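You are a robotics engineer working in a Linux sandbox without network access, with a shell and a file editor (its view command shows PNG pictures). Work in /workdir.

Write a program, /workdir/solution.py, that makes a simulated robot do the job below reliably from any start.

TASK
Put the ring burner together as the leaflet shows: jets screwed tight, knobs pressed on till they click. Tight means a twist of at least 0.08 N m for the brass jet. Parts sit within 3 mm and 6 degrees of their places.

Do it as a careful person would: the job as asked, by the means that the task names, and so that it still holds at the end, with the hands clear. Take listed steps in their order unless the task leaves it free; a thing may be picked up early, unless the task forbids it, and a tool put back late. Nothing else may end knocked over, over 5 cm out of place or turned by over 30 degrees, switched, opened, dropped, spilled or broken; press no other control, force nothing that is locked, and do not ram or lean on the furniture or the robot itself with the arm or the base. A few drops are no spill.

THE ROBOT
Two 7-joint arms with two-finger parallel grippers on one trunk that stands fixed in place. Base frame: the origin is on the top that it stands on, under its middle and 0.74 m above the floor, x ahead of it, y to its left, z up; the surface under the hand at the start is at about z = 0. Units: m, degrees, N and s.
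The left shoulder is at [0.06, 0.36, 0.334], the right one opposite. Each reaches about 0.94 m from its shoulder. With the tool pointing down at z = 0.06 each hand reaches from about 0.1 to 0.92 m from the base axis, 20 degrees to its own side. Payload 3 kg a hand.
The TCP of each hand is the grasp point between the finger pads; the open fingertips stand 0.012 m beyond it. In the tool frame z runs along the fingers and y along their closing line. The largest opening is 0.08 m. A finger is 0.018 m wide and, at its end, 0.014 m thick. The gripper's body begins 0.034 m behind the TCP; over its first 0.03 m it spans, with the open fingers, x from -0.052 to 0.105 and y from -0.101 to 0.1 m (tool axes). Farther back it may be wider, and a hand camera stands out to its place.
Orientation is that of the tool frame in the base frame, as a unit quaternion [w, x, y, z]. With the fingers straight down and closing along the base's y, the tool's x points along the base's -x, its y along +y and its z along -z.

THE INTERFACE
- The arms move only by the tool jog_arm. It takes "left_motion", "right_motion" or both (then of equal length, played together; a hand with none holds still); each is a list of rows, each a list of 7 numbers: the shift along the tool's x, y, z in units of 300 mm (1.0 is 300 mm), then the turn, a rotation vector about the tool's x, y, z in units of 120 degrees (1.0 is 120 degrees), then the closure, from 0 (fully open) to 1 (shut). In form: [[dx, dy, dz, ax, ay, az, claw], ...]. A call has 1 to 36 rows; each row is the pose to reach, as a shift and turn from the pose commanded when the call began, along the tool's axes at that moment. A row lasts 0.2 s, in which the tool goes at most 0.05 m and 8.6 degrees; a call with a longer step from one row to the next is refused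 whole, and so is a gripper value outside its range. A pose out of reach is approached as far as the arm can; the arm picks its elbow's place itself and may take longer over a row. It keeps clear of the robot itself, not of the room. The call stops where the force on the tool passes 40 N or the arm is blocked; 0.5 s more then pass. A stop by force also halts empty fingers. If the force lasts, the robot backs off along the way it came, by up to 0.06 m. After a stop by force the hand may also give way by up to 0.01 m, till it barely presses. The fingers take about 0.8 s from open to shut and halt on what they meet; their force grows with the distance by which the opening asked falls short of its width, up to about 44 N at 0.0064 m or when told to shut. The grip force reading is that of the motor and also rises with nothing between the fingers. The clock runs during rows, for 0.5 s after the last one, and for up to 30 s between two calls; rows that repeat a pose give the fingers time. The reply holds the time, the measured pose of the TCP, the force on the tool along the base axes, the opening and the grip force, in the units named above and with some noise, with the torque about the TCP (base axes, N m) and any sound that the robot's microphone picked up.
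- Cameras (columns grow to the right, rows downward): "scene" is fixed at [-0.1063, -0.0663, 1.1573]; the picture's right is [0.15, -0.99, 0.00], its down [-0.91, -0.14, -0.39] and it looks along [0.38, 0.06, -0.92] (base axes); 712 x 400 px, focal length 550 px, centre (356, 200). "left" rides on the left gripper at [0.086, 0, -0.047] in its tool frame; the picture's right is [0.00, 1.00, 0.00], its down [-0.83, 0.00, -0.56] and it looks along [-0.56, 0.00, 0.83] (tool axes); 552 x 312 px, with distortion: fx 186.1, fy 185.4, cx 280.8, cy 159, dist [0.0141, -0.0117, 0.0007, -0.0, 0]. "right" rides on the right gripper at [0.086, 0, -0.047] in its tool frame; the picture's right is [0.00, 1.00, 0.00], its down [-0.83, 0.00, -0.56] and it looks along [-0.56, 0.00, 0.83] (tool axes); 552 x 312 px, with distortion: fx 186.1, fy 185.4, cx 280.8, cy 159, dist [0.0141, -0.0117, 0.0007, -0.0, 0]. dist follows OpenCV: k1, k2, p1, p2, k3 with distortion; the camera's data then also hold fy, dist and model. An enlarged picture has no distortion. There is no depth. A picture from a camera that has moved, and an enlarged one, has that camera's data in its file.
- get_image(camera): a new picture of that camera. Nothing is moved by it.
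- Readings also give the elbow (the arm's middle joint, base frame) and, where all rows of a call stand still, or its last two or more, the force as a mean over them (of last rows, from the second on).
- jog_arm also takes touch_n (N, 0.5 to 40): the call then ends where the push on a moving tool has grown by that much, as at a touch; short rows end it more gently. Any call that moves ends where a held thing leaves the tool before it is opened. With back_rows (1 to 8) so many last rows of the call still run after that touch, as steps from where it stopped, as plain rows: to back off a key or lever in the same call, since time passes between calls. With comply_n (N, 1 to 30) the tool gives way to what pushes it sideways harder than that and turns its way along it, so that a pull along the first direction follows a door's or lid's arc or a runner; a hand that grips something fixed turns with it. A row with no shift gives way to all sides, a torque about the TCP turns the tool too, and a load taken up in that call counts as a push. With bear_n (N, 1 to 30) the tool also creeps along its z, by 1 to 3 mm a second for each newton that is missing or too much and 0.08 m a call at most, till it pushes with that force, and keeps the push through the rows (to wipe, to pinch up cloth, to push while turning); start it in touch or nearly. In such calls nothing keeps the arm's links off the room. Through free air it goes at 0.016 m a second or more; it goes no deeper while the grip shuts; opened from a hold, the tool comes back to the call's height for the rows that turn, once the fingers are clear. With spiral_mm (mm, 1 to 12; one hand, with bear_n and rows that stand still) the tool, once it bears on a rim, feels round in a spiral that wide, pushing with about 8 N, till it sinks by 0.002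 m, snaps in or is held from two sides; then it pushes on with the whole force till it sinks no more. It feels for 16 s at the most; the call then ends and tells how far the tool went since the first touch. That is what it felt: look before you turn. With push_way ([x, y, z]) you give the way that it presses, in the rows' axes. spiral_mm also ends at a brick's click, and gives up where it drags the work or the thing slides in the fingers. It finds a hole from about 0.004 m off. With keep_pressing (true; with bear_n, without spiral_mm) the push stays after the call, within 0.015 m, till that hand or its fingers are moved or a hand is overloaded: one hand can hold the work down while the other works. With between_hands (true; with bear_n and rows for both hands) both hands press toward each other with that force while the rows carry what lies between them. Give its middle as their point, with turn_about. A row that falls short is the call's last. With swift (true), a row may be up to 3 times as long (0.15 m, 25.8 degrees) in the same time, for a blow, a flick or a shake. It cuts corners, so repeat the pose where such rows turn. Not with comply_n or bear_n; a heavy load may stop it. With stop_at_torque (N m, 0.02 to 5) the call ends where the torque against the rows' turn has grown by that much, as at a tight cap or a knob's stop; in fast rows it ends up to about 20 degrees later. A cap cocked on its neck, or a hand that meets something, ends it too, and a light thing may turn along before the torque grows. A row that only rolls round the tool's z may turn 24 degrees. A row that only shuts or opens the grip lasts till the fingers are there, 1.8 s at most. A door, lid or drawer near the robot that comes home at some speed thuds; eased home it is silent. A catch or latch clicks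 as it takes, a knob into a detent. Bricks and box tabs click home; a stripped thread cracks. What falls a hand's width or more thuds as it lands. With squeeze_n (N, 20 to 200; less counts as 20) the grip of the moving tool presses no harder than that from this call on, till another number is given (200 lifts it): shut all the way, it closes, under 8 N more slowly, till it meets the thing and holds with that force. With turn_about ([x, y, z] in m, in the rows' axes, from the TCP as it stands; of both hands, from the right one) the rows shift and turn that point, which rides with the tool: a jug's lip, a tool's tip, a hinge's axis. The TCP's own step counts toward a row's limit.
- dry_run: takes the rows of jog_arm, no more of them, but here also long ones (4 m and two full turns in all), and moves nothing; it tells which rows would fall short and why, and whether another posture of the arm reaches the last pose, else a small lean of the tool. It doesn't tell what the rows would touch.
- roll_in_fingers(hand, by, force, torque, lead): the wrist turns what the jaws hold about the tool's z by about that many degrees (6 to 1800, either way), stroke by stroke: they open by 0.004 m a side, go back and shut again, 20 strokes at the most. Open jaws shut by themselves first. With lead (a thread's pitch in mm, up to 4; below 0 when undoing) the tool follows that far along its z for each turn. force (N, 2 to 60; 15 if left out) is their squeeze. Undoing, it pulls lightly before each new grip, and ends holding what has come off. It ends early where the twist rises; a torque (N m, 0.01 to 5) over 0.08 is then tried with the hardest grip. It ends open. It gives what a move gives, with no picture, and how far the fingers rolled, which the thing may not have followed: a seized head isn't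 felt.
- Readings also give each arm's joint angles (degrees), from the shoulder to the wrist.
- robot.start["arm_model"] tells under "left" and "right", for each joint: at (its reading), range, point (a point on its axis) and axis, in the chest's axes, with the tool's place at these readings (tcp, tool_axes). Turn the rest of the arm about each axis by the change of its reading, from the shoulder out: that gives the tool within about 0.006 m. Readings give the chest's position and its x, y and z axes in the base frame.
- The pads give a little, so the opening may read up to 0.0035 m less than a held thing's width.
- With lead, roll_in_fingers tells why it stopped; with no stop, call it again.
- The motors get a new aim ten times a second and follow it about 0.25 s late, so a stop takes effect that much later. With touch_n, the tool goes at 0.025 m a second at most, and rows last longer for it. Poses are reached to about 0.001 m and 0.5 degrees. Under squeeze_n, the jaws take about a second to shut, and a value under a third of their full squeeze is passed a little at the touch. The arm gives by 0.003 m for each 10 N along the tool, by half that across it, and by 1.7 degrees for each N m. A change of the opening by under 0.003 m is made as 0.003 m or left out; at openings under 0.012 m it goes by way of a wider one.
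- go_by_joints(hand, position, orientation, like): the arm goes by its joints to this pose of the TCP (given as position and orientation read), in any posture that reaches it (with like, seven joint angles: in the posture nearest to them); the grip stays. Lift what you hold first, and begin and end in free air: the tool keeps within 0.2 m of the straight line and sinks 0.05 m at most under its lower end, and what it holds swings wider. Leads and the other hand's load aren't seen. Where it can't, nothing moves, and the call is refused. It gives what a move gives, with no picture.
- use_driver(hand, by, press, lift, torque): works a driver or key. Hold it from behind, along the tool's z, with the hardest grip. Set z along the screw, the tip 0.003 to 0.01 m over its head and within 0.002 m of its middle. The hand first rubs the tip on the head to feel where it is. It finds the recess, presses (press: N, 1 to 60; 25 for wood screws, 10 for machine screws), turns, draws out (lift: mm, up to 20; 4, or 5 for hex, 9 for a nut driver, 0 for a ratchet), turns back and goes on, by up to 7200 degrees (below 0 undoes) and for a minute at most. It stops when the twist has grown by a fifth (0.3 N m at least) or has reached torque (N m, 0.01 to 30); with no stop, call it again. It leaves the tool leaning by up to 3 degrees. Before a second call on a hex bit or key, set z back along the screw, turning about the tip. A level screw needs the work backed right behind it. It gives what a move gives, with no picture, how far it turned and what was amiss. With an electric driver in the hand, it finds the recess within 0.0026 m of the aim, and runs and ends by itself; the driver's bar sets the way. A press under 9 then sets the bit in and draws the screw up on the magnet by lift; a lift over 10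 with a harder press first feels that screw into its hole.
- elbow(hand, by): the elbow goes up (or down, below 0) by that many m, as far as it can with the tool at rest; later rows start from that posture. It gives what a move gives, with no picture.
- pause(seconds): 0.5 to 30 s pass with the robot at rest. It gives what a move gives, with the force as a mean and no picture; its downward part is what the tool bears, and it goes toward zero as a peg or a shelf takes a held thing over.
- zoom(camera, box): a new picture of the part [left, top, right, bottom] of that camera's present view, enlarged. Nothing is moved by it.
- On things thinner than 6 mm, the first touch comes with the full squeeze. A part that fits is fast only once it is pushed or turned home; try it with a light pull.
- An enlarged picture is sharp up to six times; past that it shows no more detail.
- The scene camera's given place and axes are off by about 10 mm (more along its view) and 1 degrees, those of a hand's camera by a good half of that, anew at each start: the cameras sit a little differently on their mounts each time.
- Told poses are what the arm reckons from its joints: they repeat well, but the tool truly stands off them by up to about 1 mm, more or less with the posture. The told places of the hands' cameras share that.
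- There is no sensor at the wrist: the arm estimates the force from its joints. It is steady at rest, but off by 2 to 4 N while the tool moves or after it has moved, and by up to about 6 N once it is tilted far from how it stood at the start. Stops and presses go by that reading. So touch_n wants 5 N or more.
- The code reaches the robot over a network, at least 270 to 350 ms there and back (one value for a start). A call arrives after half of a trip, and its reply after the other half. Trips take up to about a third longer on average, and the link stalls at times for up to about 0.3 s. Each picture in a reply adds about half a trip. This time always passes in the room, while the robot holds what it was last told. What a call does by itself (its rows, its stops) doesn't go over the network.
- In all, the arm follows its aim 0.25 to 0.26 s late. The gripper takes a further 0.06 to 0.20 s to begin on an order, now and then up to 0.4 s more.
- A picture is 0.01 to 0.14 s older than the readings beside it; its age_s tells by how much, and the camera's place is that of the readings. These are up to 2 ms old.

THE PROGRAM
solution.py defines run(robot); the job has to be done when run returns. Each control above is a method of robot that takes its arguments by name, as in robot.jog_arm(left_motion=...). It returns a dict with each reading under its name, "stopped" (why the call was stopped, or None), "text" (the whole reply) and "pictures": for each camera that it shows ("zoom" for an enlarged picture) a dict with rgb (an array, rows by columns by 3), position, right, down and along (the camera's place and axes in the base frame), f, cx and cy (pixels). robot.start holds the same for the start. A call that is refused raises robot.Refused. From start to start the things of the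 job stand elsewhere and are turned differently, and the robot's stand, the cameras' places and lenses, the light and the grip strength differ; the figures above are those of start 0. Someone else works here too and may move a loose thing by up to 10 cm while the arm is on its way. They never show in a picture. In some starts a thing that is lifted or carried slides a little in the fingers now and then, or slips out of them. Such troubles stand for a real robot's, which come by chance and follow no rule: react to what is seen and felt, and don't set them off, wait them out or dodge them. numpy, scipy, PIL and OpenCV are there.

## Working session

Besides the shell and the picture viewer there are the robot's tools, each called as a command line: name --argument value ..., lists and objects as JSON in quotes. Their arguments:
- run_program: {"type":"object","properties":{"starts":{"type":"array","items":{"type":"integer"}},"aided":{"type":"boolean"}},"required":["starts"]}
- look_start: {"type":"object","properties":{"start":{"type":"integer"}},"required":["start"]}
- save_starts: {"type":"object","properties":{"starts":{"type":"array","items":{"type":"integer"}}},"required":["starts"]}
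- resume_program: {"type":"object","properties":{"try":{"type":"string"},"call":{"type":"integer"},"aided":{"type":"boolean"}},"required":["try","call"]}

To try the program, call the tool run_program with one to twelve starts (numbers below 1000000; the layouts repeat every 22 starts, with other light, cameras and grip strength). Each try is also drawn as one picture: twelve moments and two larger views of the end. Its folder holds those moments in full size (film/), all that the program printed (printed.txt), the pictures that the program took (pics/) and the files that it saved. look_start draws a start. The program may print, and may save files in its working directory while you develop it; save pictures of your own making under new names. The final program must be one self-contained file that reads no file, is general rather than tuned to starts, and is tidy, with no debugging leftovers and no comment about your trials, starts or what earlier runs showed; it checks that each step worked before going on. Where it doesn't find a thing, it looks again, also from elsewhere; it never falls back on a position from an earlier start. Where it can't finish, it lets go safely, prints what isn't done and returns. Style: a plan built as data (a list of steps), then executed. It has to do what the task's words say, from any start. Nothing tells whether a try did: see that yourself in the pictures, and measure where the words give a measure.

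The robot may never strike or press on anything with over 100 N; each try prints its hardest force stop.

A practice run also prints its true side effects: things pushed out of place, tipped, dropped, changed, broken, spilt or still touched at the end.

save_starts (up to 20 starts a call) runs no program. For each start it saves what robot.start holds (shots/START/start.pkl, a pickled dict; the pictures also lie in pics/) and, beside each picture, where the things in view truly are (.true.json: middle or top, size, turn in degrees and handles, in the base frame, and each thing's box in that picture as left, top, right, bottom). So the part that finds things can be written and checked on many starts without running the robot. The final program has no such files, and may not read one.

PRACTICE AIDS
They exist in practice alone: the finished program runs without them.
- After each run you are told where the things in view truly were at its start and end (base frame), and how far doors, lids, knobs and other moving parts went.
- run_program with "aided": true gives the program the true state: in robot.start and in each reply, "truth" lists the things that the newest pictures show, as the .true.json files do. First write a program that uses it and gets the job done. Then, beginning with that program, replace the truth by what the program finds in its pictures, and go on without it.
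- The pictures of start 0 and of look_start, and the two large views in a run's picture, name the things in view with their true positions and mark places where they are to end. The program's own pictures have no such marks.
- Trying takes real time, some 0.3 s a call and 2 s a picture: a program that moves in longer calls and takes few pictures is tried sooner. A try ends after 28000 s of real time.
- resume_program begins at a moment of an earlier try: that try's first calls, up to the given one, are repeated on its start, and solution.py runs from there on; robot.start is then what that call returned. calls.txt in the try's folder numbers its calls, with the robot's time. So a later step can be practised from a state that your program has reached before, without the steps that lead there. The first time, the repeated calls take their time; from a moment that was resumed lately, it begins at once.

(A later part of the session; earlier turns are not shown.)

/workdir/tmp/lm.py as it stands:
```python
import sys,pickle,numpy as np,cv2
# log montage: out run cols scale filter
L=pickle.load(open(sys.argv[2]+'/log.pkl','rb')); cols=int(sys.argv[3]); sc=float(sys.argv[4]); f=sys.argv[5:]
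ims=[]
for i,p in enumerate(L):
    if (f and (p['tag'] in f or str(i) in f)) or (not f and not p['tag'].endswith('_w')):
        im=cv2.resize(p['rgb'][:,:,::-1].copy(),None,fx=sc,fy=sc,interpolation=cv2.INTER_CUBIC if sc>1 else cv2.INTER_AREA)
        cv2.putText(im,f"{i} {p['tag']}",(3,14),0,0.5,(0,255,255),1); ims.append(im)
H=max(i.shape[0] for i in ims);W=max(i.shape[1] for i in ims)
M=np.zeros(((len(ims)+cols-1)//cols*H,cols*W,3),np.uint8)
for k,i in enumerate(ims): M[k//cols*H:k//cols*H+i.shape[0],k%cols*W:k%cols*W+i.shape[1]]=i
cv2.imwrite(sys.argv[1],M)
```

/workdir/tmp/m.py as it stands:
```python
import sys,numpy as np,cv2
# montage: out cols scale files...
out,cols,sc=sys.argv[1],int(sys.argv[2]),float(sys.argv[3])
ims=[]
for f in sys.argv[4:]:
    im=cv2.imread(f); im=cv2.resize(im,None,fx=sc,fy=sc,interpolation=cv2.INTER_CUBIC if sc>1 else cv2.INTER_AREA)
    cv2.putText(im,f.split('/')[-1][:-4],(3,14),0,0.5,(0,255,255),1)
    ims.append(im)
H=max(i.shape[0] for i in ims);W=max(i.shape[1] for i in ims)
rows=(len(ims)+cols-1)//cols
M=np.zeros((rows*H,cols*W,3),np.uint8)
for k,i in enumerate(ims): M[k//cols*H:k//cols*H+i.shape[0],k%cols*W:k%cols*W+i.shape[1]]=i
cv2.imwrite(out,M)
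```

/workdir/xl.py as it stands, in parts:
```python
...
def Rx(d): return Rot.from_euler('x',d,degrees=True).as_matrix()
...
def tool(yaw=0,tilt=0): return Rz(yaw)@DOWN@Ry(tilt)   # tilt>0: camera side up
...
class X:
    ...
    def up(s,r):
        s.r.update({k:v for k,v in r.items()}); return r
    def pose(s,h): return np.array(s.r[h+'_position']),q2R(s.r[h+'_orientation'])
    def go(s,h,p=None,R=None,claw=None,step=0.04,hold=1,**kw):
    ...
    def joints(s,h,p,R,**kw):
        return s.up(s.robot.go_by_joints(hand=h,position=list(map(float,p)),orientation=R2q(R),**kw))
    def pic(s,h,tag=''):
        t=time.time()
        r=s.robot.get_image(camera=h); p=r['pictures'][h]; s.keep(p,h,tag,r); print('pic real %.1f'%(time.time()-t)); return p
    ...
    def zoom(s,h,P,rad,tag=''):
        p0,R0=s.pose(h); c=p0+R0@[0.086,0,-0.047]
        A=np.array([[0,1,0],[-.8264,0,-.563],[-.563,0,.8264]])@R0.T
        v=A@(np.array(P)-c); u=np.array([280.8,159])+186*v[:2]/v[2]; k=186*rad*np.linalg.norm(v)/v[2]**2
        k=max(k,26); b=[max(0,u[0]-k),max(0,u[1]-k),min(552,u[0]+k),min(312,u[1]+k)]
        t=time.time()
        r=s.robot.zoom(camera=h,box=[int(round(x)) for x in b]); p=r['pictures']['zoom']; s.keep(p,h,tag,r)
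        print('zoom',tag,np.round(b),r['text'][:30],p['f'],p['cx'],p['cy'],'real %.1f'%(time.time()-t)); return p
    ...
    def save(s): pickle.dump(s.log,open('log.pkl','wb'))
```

View /workdir/tmp/a.png

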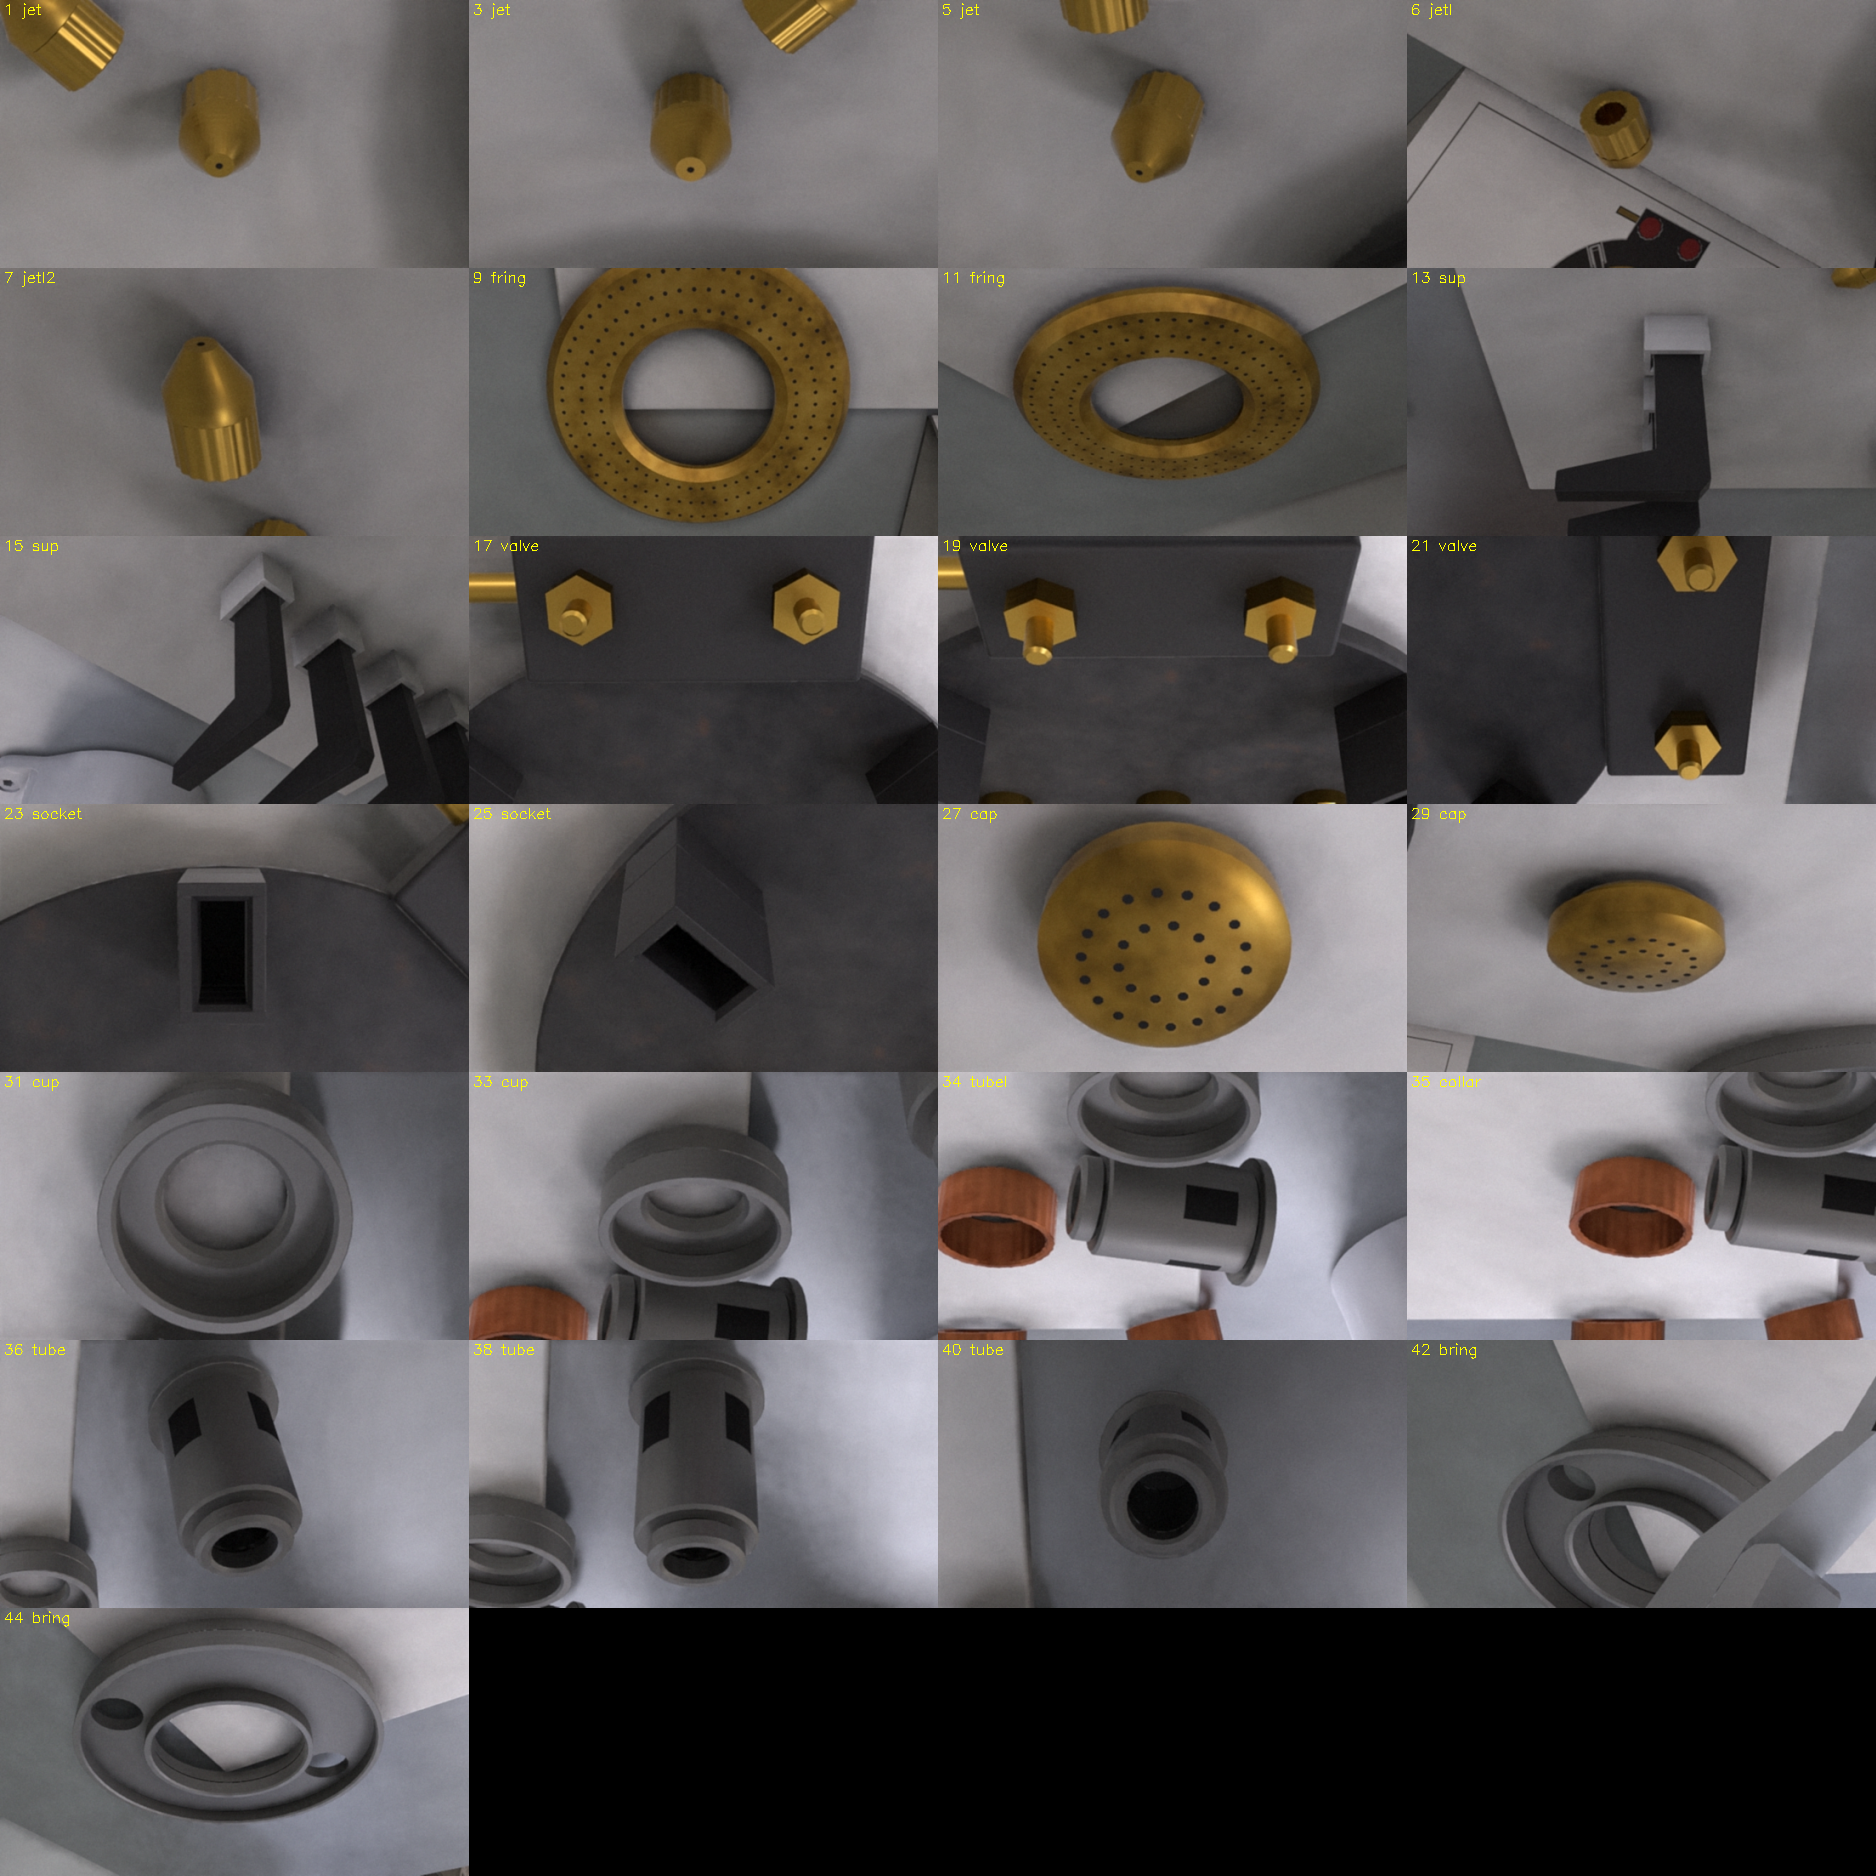

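```bash
cd /workdir; cat > exp3.py <<'E'
def run(robot):
    x=X(robot)
    S={'right':1,'left':-1}; O={'right':'left','left':'right'}
    def setup(h):
        s=S[h]; P=np.array([0.42,-0.12*s,0.30])
        x.joints(h,[0.42,-0.3*s,0.3],tool())
        R=tool(-90*s,-56); c=P+[0,0.22*s,-0.01]
        x.joints(O[h],c-R@[0.086,0,-0.047],R); x.go(O[h],c-R@[0.086,0,-0.047],R)
        return P
    def show(h,P,p,yaw,tag,rad,off=[0,0,0],under=True,sq=40,claw0=0):
        s=S[h]
        x.go(h,[p[0],p[1],0.2],tool(yaw),claw=claw0); x.go(h,p,step=0.03,hold=2)
        r=x.go(h,claw=1,squeeze_n=sq,hold=3); print('GRIP',tag,r[h+'_finger_gap'],r[h+'_gripper_force'])
        x.go(h,[p[0],p[1],0.25])
        r=robot.pause(seconds=1); print('weight',r[h+'_contact_force'],r[h+'_ft_torque'])
        x.go(h,P,tool(0),hold=3)
        x.zoom(O[h],P+tool(0)@off,rad,tag); x.zoom(h,P+tool(0)@off,rad,tag+'_own')
        if under:
            x.go(h,P,Rx(55*s)@tool(0),hold=3); x.zoom(O[h],P+Rx(55*s)@tool(0)@off,rad,tag+'_u'); x.go(h,P,tool(0))
        x.go(h,[p[0],p[1],0.25],tool(yaw)); x.go(h,np.array(p)+[0,0,0.001],step=0.03); x.go(h,claw=claw0); x.go(h,[p[0],p[1],0.25])
    h='right'; P=setup(h)
    x.go(h,P,tool(0),hold=2); x.pic('left','grip_w'); x.zoom('left',P+[0,0,0.06],0.09,'grip'); x.zoom('left',P+[0,0,0.01],0.03,'grip')
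    x.go(h,P,tool(-90),hold=2); x.pic('left','grip_w'); x.zoom('left',P+[0,0,0.06],0.09,'grip'); x.zoom('left',P+[0,0,0.01],0.03,'grip')
    x.go(h,P,tool(0))
    show(h,P,[0.39,-0.22,0.028],0,'jet',0.02,[0,0,0.006],claw0=0.6)
    show(h,P,[0.27,-0.3,0.09],0,'sup',0.055,[0,0,0.035],claw0=0.6,under=False)
    show(h,P,[0.521-0.0675,-0.396,0.024],-90,'fring',0.06,[0,0.0675,0.006],sq=200)
    show(h,P,[0.142,-0.047,0.05],90,'tube',0.04,[0,0,0.02])
    x.go(h,[0.42,-0.3,0.3],tool(0)); x.joints('left',[0.42,0.3,0.3],tool())
    h='left'; P=setup(h)
    show(h,P,[0.396,0.175,0.024],0,'cap',0.025,[0,0,0.005])
    show(h,P,[0.504-0.0675,0.364,0.024],-90,'bring',0.06,[0,0.0675,0.006],sq=200)
    x.save()
E
cat xl.py exp3.py > solution.py
```

```text
(no output)
```

run_program --starts '[0]' --aided true

```text
start 0: the program ran to its end; ended at 195 s after 104 calls; force stops 0; side effects: none; picture: runs/007_start0/film.png
truly, at the start (base frame, m): burner frame middle [0.362, -0.035, 0.041], turned -90.0 degrees; mixing tube middle [0.205, 0.257, 0.027], turned -107.0 degrees; copper air collar middle [0.201, 0.4, 0.016], turned 0.0 degrees; mixing tube middle [0.143, 0.118, 0.032], turned 144.0 degrees; copper air collar middle [0.266, 0.278, 0.019], turned -71.0 degrees; mixing tube middle [0.142, -0.047, 0.032], turned -132.0 degrees; copper air collar middle [0.293, 0.411, 0.017], turned 157.0 degrees; burner ring middle [0.504, 0.364, 0.019], turned -53.0 degrees; centre burner cup middle [0.205, 0.2, 0.019], turned 161.0 degrees; brass flame ring middle [0.521, -0.396, 0.018], turned -88.0 degrees; brass flame cap middle [0.396, 0.175, 0.019], turned 54.0 degrees; pan support middle [0.27, -0.3, 0.056], turned 0.0 degrees; pan support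 middle [0.27, -0.348, 0.056], turned 0.0 degrees; pan support middle [0.27, -0.396, 0.056], turned 0.0 degrees; pan support middle [0.27, -0.444, 0.056], turned 0.0 degrees; brass jet middle [0.39, -0.22, 0.022], turned -90.0 degrees
truly, at the end (base frame, m): burner frame middle [0.362, -0.035, 0.041], turned -90.0 degrees; mixing tube middle [0.205, 0.257, 0.027], turned -107.0 degrees; copper air collar middle [0.201, 0.4, 0.016], turned 0.0 degrees; mixing tube middle [0.143, 0.118, 0.032], turned 144.0 degrees; copper air collar middle [0.266, 0.278, 0.019], turned -71.0 degrees; mixing tube middle [0.142, -0.047, 0.032], turned -132.0 degrees; copper air collar middle [0.293, 0.411, 0.017], turned 157.0 degrees; burner ring middle [0.503, 0.363, 0.019], turned -53.0 degrees; centre burner cup middle [0.205, 0.2, 0.019], turned 161.0 degrees; brass flame ring middle [0.43, -0.064, 0.066], turned -1.0 degrees; brass flame cap middle [0.396, 0.175, 0.019], turned 55.0 degrees; pan support middle [0.27, -0.3, 0.056], turned 0.0 degrees; pan support middle [0.27, -0.348, 0.056], turned 0.0 degrees; pan support middle [0.27, -0.396, 0.056], turned 0.0 degrees; pan support middle [0.27, -0.444, 0.056], turned 0.0 degrees; brass jet middle [0.391, -0.22, 0.022], turned -90.0 degrees
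. 191.] 6.02 times; it has an f, cx an 1121.2 274.7 121.1 real 0.7
go left [0.42 0.12 0.3 ] err mm [ 0.4  0.4 -0.9] deg [0.   0.34 0.  ] F [0.6, 1.0, -0.6] gap 0.0546 None t 152.8 real 2.4 []
go left [0.396 0.175 0.25 ] err mm [-0.1 -0.3  0.4] deg [ 0.   -0.11  0.  ] F [-0.3, -0.2, -0.7] gap 0.0546 None t 154.2 real 1.3 []
go left [0.396 0.175 0.025] err mm [ 0.2  0.  -0.4] deg [ 0.   -0.11  0.  ] F [0.6, 1.2, -0.5] gap 0.0546 None t 156.8 real 2.4 []
go left [0.3962 0.175  0.0246] err mm [-0.2  0.1  0. ] deg [0.   0.11 0.  ] F [1.5, 1.0, 0.9] gap 0.0796 None t 158.4 real 1.1 []
go left [0.396 0.175 0.25 ] err mm [-0.7  0.   0.3] deg [ 0.   -0.11  0.  ] F [-0.3, -0.6, 0.5] gap 0.0796 None t 160.6 real 1.5 []
go left [0.4365 0.364  0.2   ] err mm [-0.1 -0.2 -1. ] deg [-0.16 -0.    0.16] F [1.0, -0.3, 0.5] gap 0.0796 None t 164.1 real 2.0 []
go left [0.4365 0.364  0.024 ] err mm [-0.6  0.7  0.2] deg [0. 0. 0.] F [-0.4, 0.6, -0.1] gap 0.0796 None t 166.5 real 1.4 []
go left [0.4359 0.3647 0.0242] err mm [ 0.5 -0.1  0.1] deg [-0.   -0.   -0.16] F [-1.7, 1.1, 2.2] gap 0.0441 None t 168.5 real 2.1 []
GRIP bring 0.0441 44.6
go left [0.4365 0.364  0.25  ] err mm [-0.7  0.1  0.9] deg [0.32 0.32 0.16] F [-1.2, 0.6, -4.2] gap 0.0441 None t 170.9 real 3.5 []
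weight [-0.1, 1.8, -6.3] [-0.18, 0.24, 0.14]
go left [0.42 0.12 0.3 ] err mm [ 0.6 -0.5  0.3] deg [-0.46 -0.46 -0.11] F [1.4, 0.5, -4.4] gap 0.0441 None t 176.5 real 4.9 []
zoom bring [242. 123. 320. 200.] 4.07 times; it has an f, cx an 757.6 275.1 147.0 real 0.8
zoom bring_own [258.  80. 552. 312.] 1.26 times; it has an f, cx an 234.8 122.1 104.4 real 0.9
go left [0.42 0.12 0.3 ] err mm [ 0.2 -0.1  0.3] deg [ 0.33 -0.1   0.31] F [-0.8, 0.0, -4.0] gap 0.0441 None t 180.4 real 3.9 []
zoom bring_u [236.  79. 326. 168.] 3.52 times; it has an f, cx an 655.8 275.2 282.6 real 0.9
go left [0.42 0.12 0.3 ] err mm [-0.4  0.5 -0.5] deg [-0.23  0.11 -0.34] F [2.0, 0.7, -4.4] gap 0.0441 None t 183.3 real 3.2 []
go left [0.4365 0.364  0.25  ] err mm [-1.3  0.1  0.3] deg [0.16 0.   0.16] F [0.4, 0.3, -3.6] gap 0.0441 None t 186.9 real 4.4 []
go left [0.4365 0.364  0.025 ] err mm [ 0.3 -0.8  0.3] deg [0.08 0.08 0.  ] F [0.5, 1.2, -4.5] gap 0.0441 None t 190.2 real 4.1 []
go left [0.4368 0.3632 0.0253] err mm [ 0.4  0.4 -0.2] deg [-0.08 -0.08 -0.  ] F [1.5, -0.6, 0.1] gap 0.08 None t 192.6 real 1.9 []
go left [0.4365 0.364  0.25  ] err mm [-0.6  0.7  0. ] deg [0.08 0.08 0.16] F [0.7, -0.5, -0.6] gap 0.08 None t 194.9 real 1.3 []
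```

```bash
cd /workdir; d=$(ls -d runs/* | tail -1); grep -E '^(GRIP|weight)' $d/printed.txt | cut -c1-150; python3 tmp/lm.py tmp/a.png $d 4 0.85
```

```text
GRIP jet 0.016 44.1
weight [0.6, -0.1, 2.1] [-0.02, 0.11, -0.13]
GRIP sup 0.0 33.8
weight [-1.5, 0.5, 0.0] [-0.11, -0.2, -0.15]
GRIP fring 0.0449 43.8
weight [-0.6, -0.6, -5.1] [-0.02, 0.36, -0.03]
GRIP tube 0.0 31.9
weight [-0.1, -0.6, 2.2] [0.13, -0.09, 0.05]
GRIP cap 0.0546 44.1
weight [0.9, 2.3, -1.5] [-0.31, 0.19, 0.1]
GRIP bring 0.0441 44.6
weight [-0.1, 1.8, -6.3] [-0.18, 0.24, 0.14]
```

View /workdir/tmp/a.png

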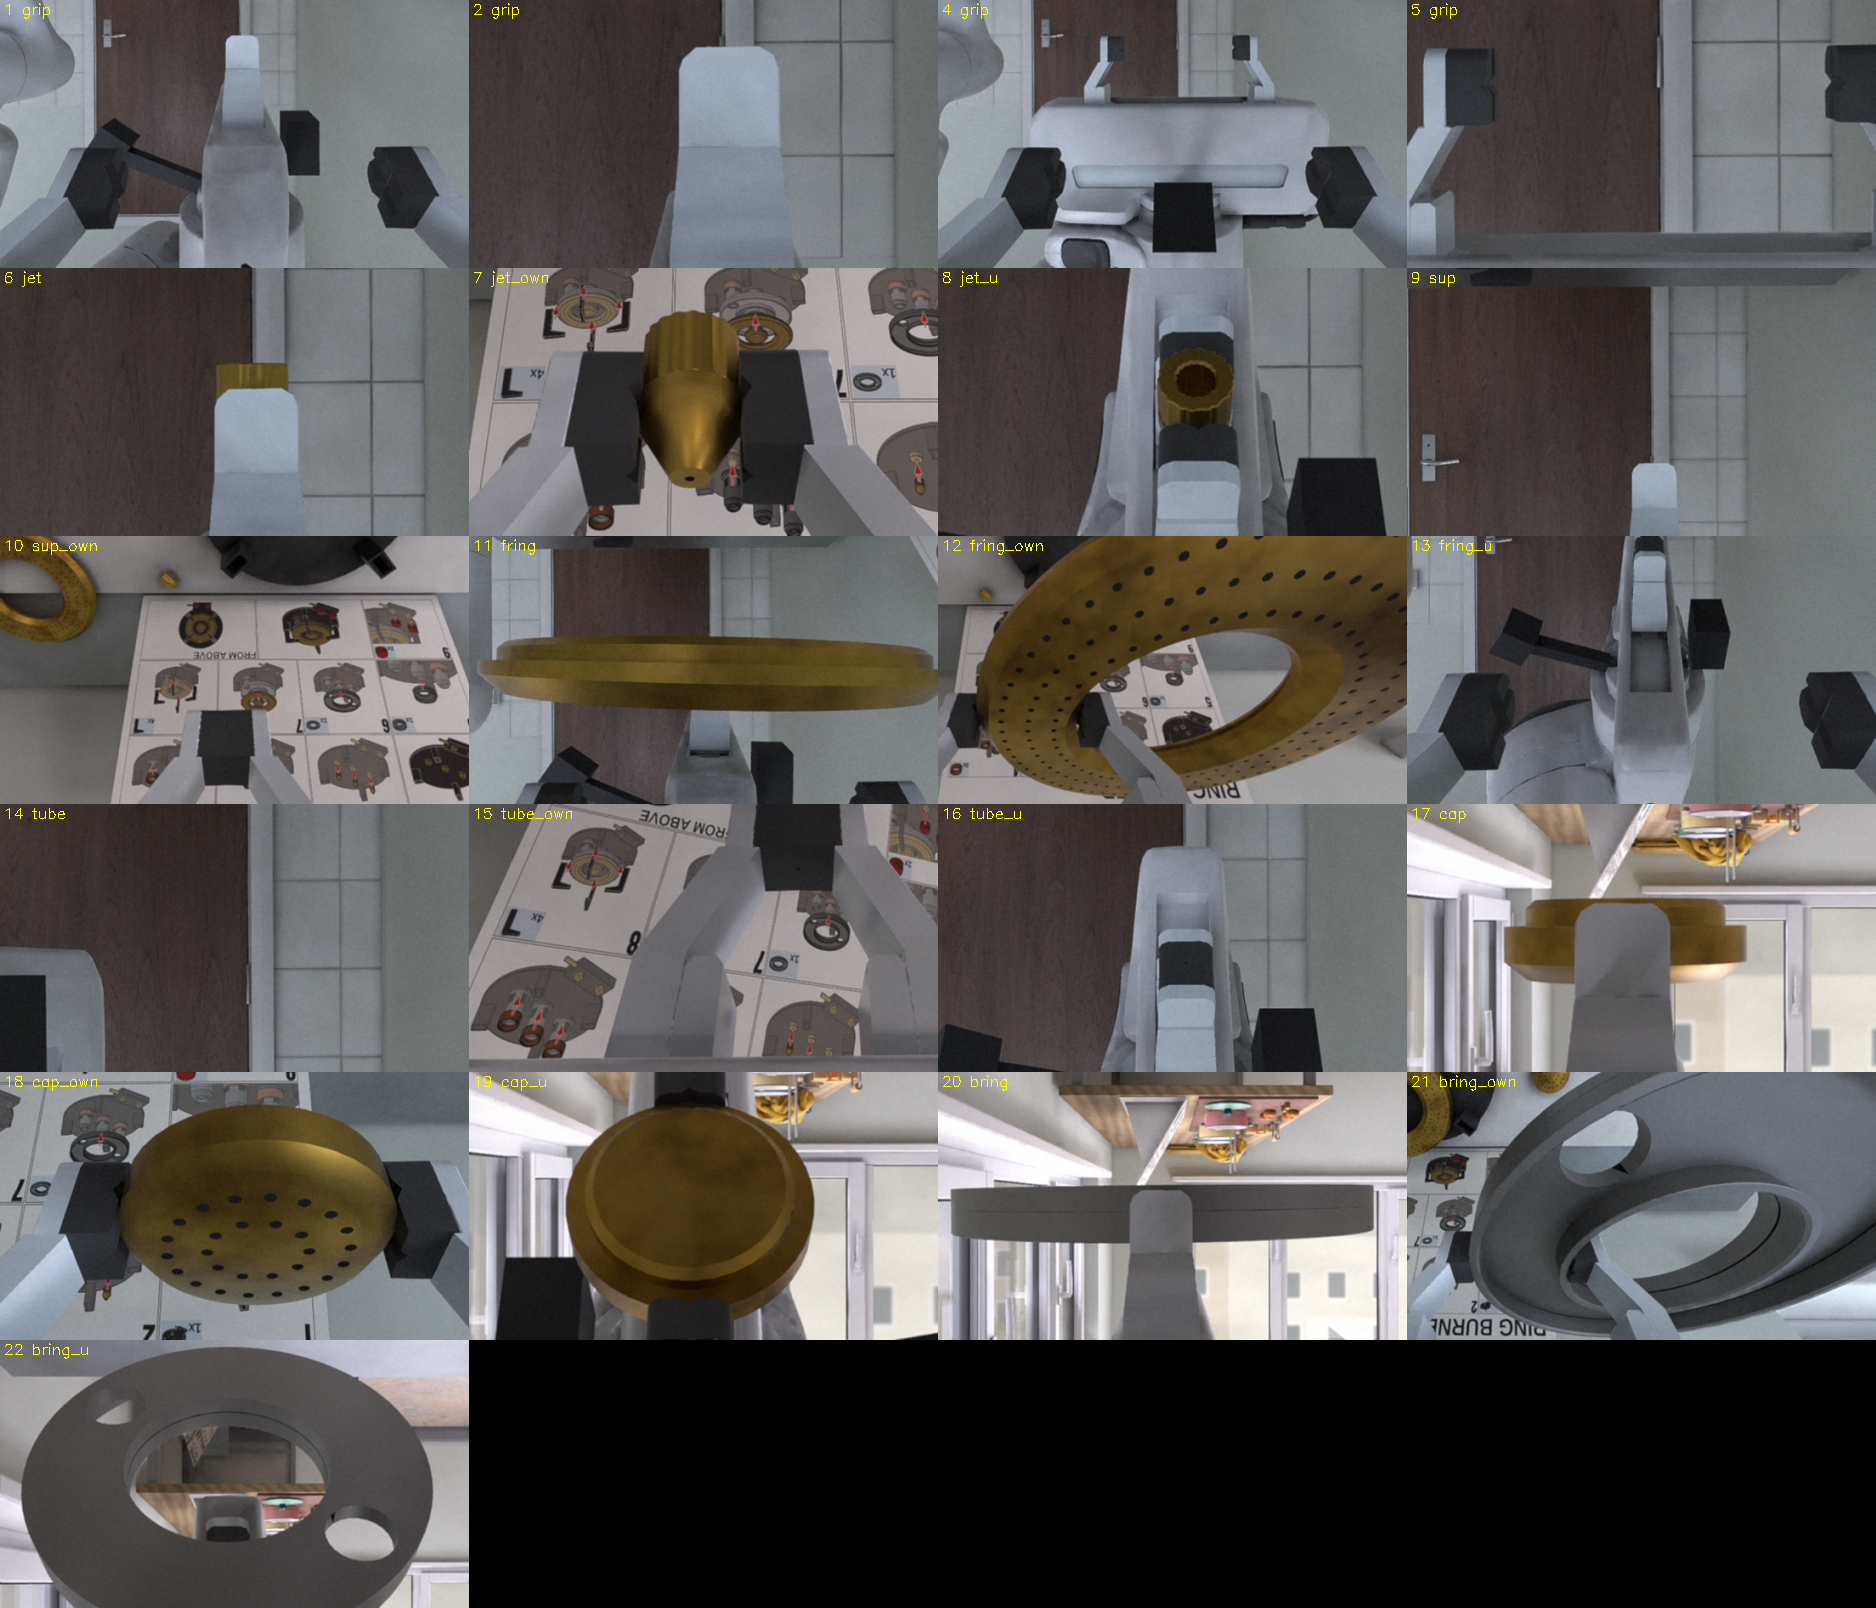

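```bash
cd /workdir; d=runs/007_start0; grep -E '^(go|GRIP)' $d/printed.txt | cut -c1-170 | sed -n 17,58p
```

```text
go right [ 0.27 -0.3   0.2 ] err mm [23.  15.4  9.6] deg [-0.11  0.11  0.11] F [-2.4, 0.9, 2.7] gap 0.032 None t 48.0 real 1.8 []
go right [ 0.27 -0.3   0.09] err mm [ 23.   15.4 119.6] deg [0. 0. 0.] F [-2.3, 1.0, 2.7] gap 0.032 None t 49.0 real 0.8 []
go right [ 0.293  -0.2846  0.2096] err mm [0. 0. 0.] deg [0. 0. 0.] F [-2.4, 1.1, 2.7] gap 0.0 None t 51.4 real 1.4 []
GRIP sup 0.0 33.8
go right [ 0.27 -0.3   0.25] err mm [ 19.5  13.3 -36.4] deg [ 0.11  0.   -0.  ] F [-1.5, 0.6, 0.1] gap 0.0 None t 52.4 real 0.7 []
go right [ 0.42 -0.12  0.3 ] err mm [ 0.6 -0.4  0.8] deg [0.   0.11 0.11] F [-0.3, -0.2, 2.1] gap 0.0 None t 56.9 real 1.8 []
go right [ 0.27 -0.3   0.25] err mm [0.2 1.1 0.1] deg [-0.11  0.11 -0.11] F [-0.5, -0.3, 2.2] gap 0.0 None t 63.2 real 3.6 []
go right [ 0.27  -0.3    0.091] err mm [  0.    0.8 158.1] deg [0. 0. 0.] F [-0.9, 0.9, 2.0] gap 0.0 None t 64.2 real 0.8 []
go right [ 0.27   -0.2992  0.2491] err mm [0.6 0.3 0. ] deg [0. 0. 0.] F [-1.4, 0.7, 1.6] gap 0.032 None t 65.9 real 1.0 []
go right [ 0.27 -0.3   0.25] err mm [-0.1 -0.2  0. ] deg [0. 0. 0.] F [-1.6, 0.7, 1.9] gap 0.032 None t 67.1 real 0.8 []
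go right [ 0.4535 -0.396   0.2   ] err mm [0.2 0.6 0.3] deg [ 0.16  0.   -0.  ] F [-1.2, -0.8, 1.2] gap 0.08 None t 70.5 real 2.2 []
go right [ 0.4535 -0.396   0.024 ] err mm [ 0.1 -1.1 -0.4] deg [0. 0. 0.] F [-1.2, 0.1, 1.2] gap 0.08 None t 73.0 real 1.8 []
go right [ 0.4536 -0.3971  0.0236] err mm [-0.1  0.   0. ] deg [-0.   -0.    0.16] F [-1.9, -0.1, 1.1] gap 0.0449 None t 75.2 real 2.0 []
GRIP fring 0.0449 43.8
go right [ 0.4535 -0.396   0.25  ] err mm [-0.2  1.   0.6] deg [-0.    0.81 -0.16] F [-2.5, -0.8, -4.6] gap 0.0445 None t 77.5 real 2.6 []
go right [ 0.42 -0.12  0.3 ] err mm [-0.8  0.3 -1. ] deg [-0.11 -1.15  0.23] F [-1.5, 0.2, -5.2] gap 0.0445 None t 83.1 real 4.0 []
go right [ 0.42 -0.12  0.3 ] err mm [-0.1 -0.6 -0.3] deg [-22.23  -0.2   -0.36] F [-1.2, 1.5, 2.6] gap 0.0 stopped in row 5 (right hand): the held thing left the tool; th
go right [ 0.42 -0.12  0.3 ] err mm [0.6 0.  0. ] deg [0. 0. 0.] F [-0.6, -0.2, 2.3] gap 0.0 None t 88.1 real 1.3 []
go right [ 0.4535 -0.396   0.25  ] err mm [ 0.1 -0.6  0.1] deg [-0.    0.16 -0.08] F [-1.8, 0.1, 2.1] gap 0.0 None t 91.5 real 1.9 []
go right [ 0.4535 -0.396   0.025 ] err mm [0.2 0.5 0.1] deg [-0.08 -0.08  0.08] F [-0.8, -0.2, -0.1] gap 0.0 None t 94.1 real 1.6 []
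go right [ 0.4537 -0.3955  0.0251] err mm [0.  0.1 0.1] deg [0. 0. 0.] F [-0.7, -0.3, -0.1] gap 0.08 None t 96.1 real 1.1 []
go right [ 0.4535 -0.396   0.25  ] err mm [-0.7 -0.1 -0.5] deg [ 0.08  0.08 -0.  ] F [0.1, 0.4, 2.0] gap 0.08 None t 98.3 real 1.2 []
go right [ 0.142 -0.047  0.2  ] err mm [  96.8 -106.7   15.1] deg [ -0.08   0.08 -54.83] F [-1.1, 0.3, 0.4] gap 0.08 None t 102.5 real 2.6 []
go right [ 0.142 -0.047  0.05 ] err mm [  96.7 -104.7  163.4] deg [0. 0. 0.] F [0.2, 0.3, 1.2] gap 0.08 None t 103.6 real 0.6 []
go right [ 0.2387 -0.1517  0.2134] err mm [ 0.  -0.1  0. ] deg [0. 0. 0.] F [0.4, 0.2, 1.2] gap 0.0 None t 105.8 real 1.4 []
GRIP tube 0.0 31.9
go right [ 0.142 -0.047  0.25 ] err mm [  95.5 -101.   -35.4] deg [-0.14  0.44 -0.  ] F [-0.2, -0.8, 2.2] gap 0.0 None t 106.8 real 0.7 []
go right [ 0.42 -0.12  0.3 ] err mm [-119.4  -18.1  -56.2] deg [-0.12  0.35 23.07] F [-2.4, 0.9, 2.6] gap 0.0 None t 110.0 real 0.9 []
go right [ 0.42 -0.12  0.3 ] err mm [ 0.1 -1.   0.8] deg [-0.08  0.    0.  ] F [-0.9, 1.4, 1.3] gap 0.0 None t 114.0 real 1.8 []
go right [ 0.42 -0.12  0.3 ] err mm [ 0.1  1.1 -0.7] deg [ 0.23  0.11 -0.23] F [0.2, 0.5, 2.8] gap 0.0 None t 116.9 real 1.5 []
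go right [ 0.142 -0.047  0.25 ] err mm [ 80.7 -21.9  14.3] deg [  0.16   0.16 -25.99] F [-2.4, -0.3, 2.5] gap 0.0 None t 119.5 real 1.7 []
go right [ 0.142 -0.047  0.051] err mm [ 80.7 -22.  213.2] deg [-0.06  0.1  -0.25] F [-1.9, -0.4, 2.7] gap 0.0 None t 120.5 real 0.6 []
go right [ 0.2227 -0.069   0.2642] err mm [-0.1  0.  -0.2] deg [0. 0. 0.] F [-1.8, -0.3, 2.8] gap 0.08 None t 122.5 real 1.1 []
go right [ 0.142 -0.047  0.25 ] err mm [ 80.6 -22.   14.1] deg [0. 0. 0.] F [-1.9, -0.4, 2.8] gap 0.08 None t 123.5 real 0.6 []
go right [ 0.42 -0.3   0.3 ] err mm [-66.5  78.4 -11.8] deg [-0.12  0.12 21.79] F [-3.0, 0.2, 3.1] gap 0.08 None t 125.5 real 1.3 []
go right [ 0.42   -0.0129  0.335 ] err mm [ 0.  -0.7 -0.2] deg [-0.3  -0.18 -0.19] F [-1.5, 0.6, 2.5] gap 0.08 None t 133.9 real 0.8 []
go left [0.396 0.175 0.2  ] err mm [ 0.   0.  -0.5] deg [ 0.11  0.11 -0.11] F [0.3, 0.7, 1.1] gap 0.08 None t 135.9 real 1.2 []
go left [0.396 0.175 0.024] err mm [ 0.2  0.7 -0.2] deg [0.11 0.23 0.11] F [0.9, 0.1, -0.4] gap 0.08 None t 138.3 real 1.4 []
go left [0.3962 0.1757 0.0238] err mm [0.  0.  0.1] deg [-0.11 -0.    0.  ] F [0.8, 0.4, -0.1] gap 0.0546 None t 140.3 real 1.8 []
GRIP cap 0.0546 44.1
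go left [0.396 0.175 0.25 ] err mm [-1.5 -0.4  0.4] deg [0. 0. 0.] F [1.0, 2.3, -1.5] gap 0.0546 None t 142.5 real 2.2 []
go left [0.42 0.12 0.3 ] err mm [0.8 0.  0.4] deg [0.11 0.   0.11] F [0.6, -0.5, -1.9] gap 0.0546 None t 146.2 real 1.5 []
```

```bash
cd /workdir
cat > kin.py <<'E'
import numpy as np
from scipy.spatial.transform import Rotation as Rot
def fk_model(m,q,chest=np.array([0,0,0.334])):
    R=np.eye(3); t=np.zeros(3); P=[];A=[]
    for a,p,d in zip(np.array(m['axis']),np.array(m['point']),np.radians(np.array(q)-m['at'])):
        P.append(R@p+t+chest); A.append(R@a)
        S=Rot.from_rotvec(a/np.linalg.norm(a)*d).as_matrix(); t=t+R@(p-S@p); R=R@S
    return R@m['tcp']+t+chest, R@np.array(m['tool_axes']).T, np.array(P), np.array(A)
E
python3 - <<'E'
import pickle,numpy as np
from kin import *
np.set_printoptions(precision=4,suppress=True,linewidth=200)
for s in (0,1,5):
  d=pickle.load(open(f'shots/{s}/start.pkl','rb'))
  for h in('left','right'):
    m=d['arm_model'][h]
    p,R,P,A=fk_model(m,[0,0,0,0,0,0,0]); print(h,p,R.round(3).tolist()); 
    if s==0: print(P,A.round(2).tolist())
d=pickle.load(open(f'shots/0/start.pkl','rb'))
print(fk_model(d['arm_model']['right'],[18.7, -7.6, 24.9, 139.7, 4.3, 47.2, 40.5])[:2])
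print(fk_model(d['arm_model']['left'],[-19.7, -46.6, 2.1, 156.7, 1.6, 70.0, -18.6])[:2])
E
cat > exp4.py <<'E'
def run(robot):
    x=X(robot); h='right'
    x.joints('left',[0.35,0.55,0.35],tool())
    def J(r): print('   q',r[h+'_joint angles'],r[h+'_position'],r[h+'_orientation'])
    J(x.go(h,[0.45,-0.3,0.25],tool()))
    def dry(p,R):
        p0,R0=x.pose(h); d=R0.T@(np.array(p)-p0); w=Rot.from_matrix(R0.T@R).as_rotvec(degrees=True)
        n=int(max(np.ceil(np.linalg.norm(d)/0.04),np.ceil(np.linalg.norm(w)/8),1))
        r=robot.dry_run(right_motion=[[*map(float,d*i/n/0.3),*map(float,w*i/n/120),0] for i in range(1,n+1)])
        print('DRY',p,n,{k:v for k,v in r.items() if k not in('truth','pictures')})
    dry([0.45,-0.2,0.2],tool()); dry([0.29,-0.35,0.09],tool()); dry([0.142,-0.047,0.05],tool(90)); dry([0.142,-0.047,0.05],tool(0)); dry([0.142,-0.047,0.05],tool(180)); dry([0.19,-0.3,0.02],tool(0)); dry([0.145,0.44,0.05],tool(0))
    for d in [[0,0,0],[0.0003,0,0],[0.0003,0,0],[0.0003,0,0],[0.0003,0,0],[-0.001,0,0],[0,0.0005,0],[0,0.0005,0],[0,0,0.0005],[0,0,0.02],[0,0,-0.02],[0,0,0.02],[0,0,-0.02],[0,0,0.02],[0,0,-0.02],[0,0,0]]:
        r=x.up(robot.jog_arm(right_motion=[[d[0]/0.3,d[1]/0.3,d[2]/0.3,0,0,0,0]]*2)); print(d,r['right_position'],r['right_orientation'],r['time'])
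    for p,R in [([0.45,-0.1,0.25],tool()),([0.45,-0.1,0.12],tool()),([0.45,-0.1,0.25],tool()),([0.45,-0.1,0.25],tool(80)),([0.45,-0.1,0.25],tool(80,40)),([0.45,-0.4,0.25],tool(0)),([0.45,-0.3,0.25],tool(0))]:
        J(x.go(h,p,R))
    for like in ([60,-30,-60,140,-30,60,0],[-50,-30,60,140,30,60,0]):
        r=x.joints(h,[0.45,-0.3,0.25],tool(),like=like); J(r); print(r['time'])
        J(x.go(h,[0.45,-0.3,0.12],tool())); J(x.go(h,[0.45,-0.3,0.25],tool()))
    try:
        r=x.joints(h,[0.29,-0.35,0.16],tool()); J(r); J(x.go(h,[0.29,-0.35,0.13],tool())); J(x.go(h,[0.29,-0.35,0.25],tool()))
    except robot.Refused as e: print('REF',e)
    try:
        r=x.joints(h,[0.145,-0.0,0.16],tool(90)); J(r)
    except robot.Refused as e: print('REF',e)
E
cat xl.py exp4.py > solution.py
```

```text
left [-0.0281  0.36    1.2411] [[1.0, 0.0, -0.0], [-0.0, 1.0, -0.0], [0.0, 0.0, 1.0]]
[[ 0.06    0.36    0.334 ]
 [ 0.06    0.36    0.334 ]
 [ 0.06    0.36    0.6501]
 [ 0.1425  0.36    0.65  ]
 [ 0.0599  0.36    1.0341]
 [ 0.0599  0.36    1.0341]
 [-0.0282  0.36    1.1411]] [[0.0, 0.0, -1.0], [-0.0, 1.0, 0.0], [0.0, -0.0, -1.0], [-0.0, 1.0, -0.0], [0.0, -0.0, -1.0], [0.0, 1.0, 0.0], [0.0, 0.0, -1.0]]
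right [-0.0278 -0.3601  1.2409] [[1.0, -0.0, 0.0], [0.0, 1.0, -0.0], [-0.0, 0.0, 1.0]]
[[ 0.06   -0.36    0.334 ]
 [ 0.06   -0.36    0.334 ]
 [ 0.06   -0.36    0.6501]
 [ 0.1426 -0.36    0.65  ]
 [ 0.0602 -0.36    1.034 ]
 [ 0.0602 -0.36    1.034 ]
 [-0.0278 -0.3601  1.1409]] [[0.0, 0.0, 1.0], [-0.0, 1.0, 0.0], [0.0, 0.0, 1.0], [-0.0, 1.0, 0.0], [0.0, -0.0, 1.0], [-0.0, 1.0, 0.0], [0.0, -0.0, 1.0]]
left [-0.0281  0.36    1.241 ] [[1.0, -0.0, 0.0], [0.0, 1.0, -0.0], [-0.0, 0.0, 1.0]]
right [-0.028 -0.36   1.241] [[1.0, -0.0, 0.0], [0.0, 1.0, 0.0], [-0.0, -0.0, 1.0]]
left [-0.028   0.3601  1.2409] [[1.0, 0.0, -0.0], [-0.0, 1.0, 0.0], [0.0, -0.0, 1.0]]
right [-0.0281 -0.3599  1.2409] [[1.0, 0.0, -0.0], [-0.0, 1.0, 0.0], [0.0, -0.0, 1.0]]
(array([ 0.3998, -0.0355,  0.2502]), array([[-1.    ,  0.0001,  0.0014],
       [ 0.0001,  1.    ,  0.0004],
       [-0.0014,  0.0004, -1.    ]]))
(array([0.35  , 0.4504, 0.3493]), array([[-1.    , -0.0036, -0.0019],
       [-0.0036,  1.    , -0.0003],
       [ 0.0019, -0.0003, -1.    ]]))
```

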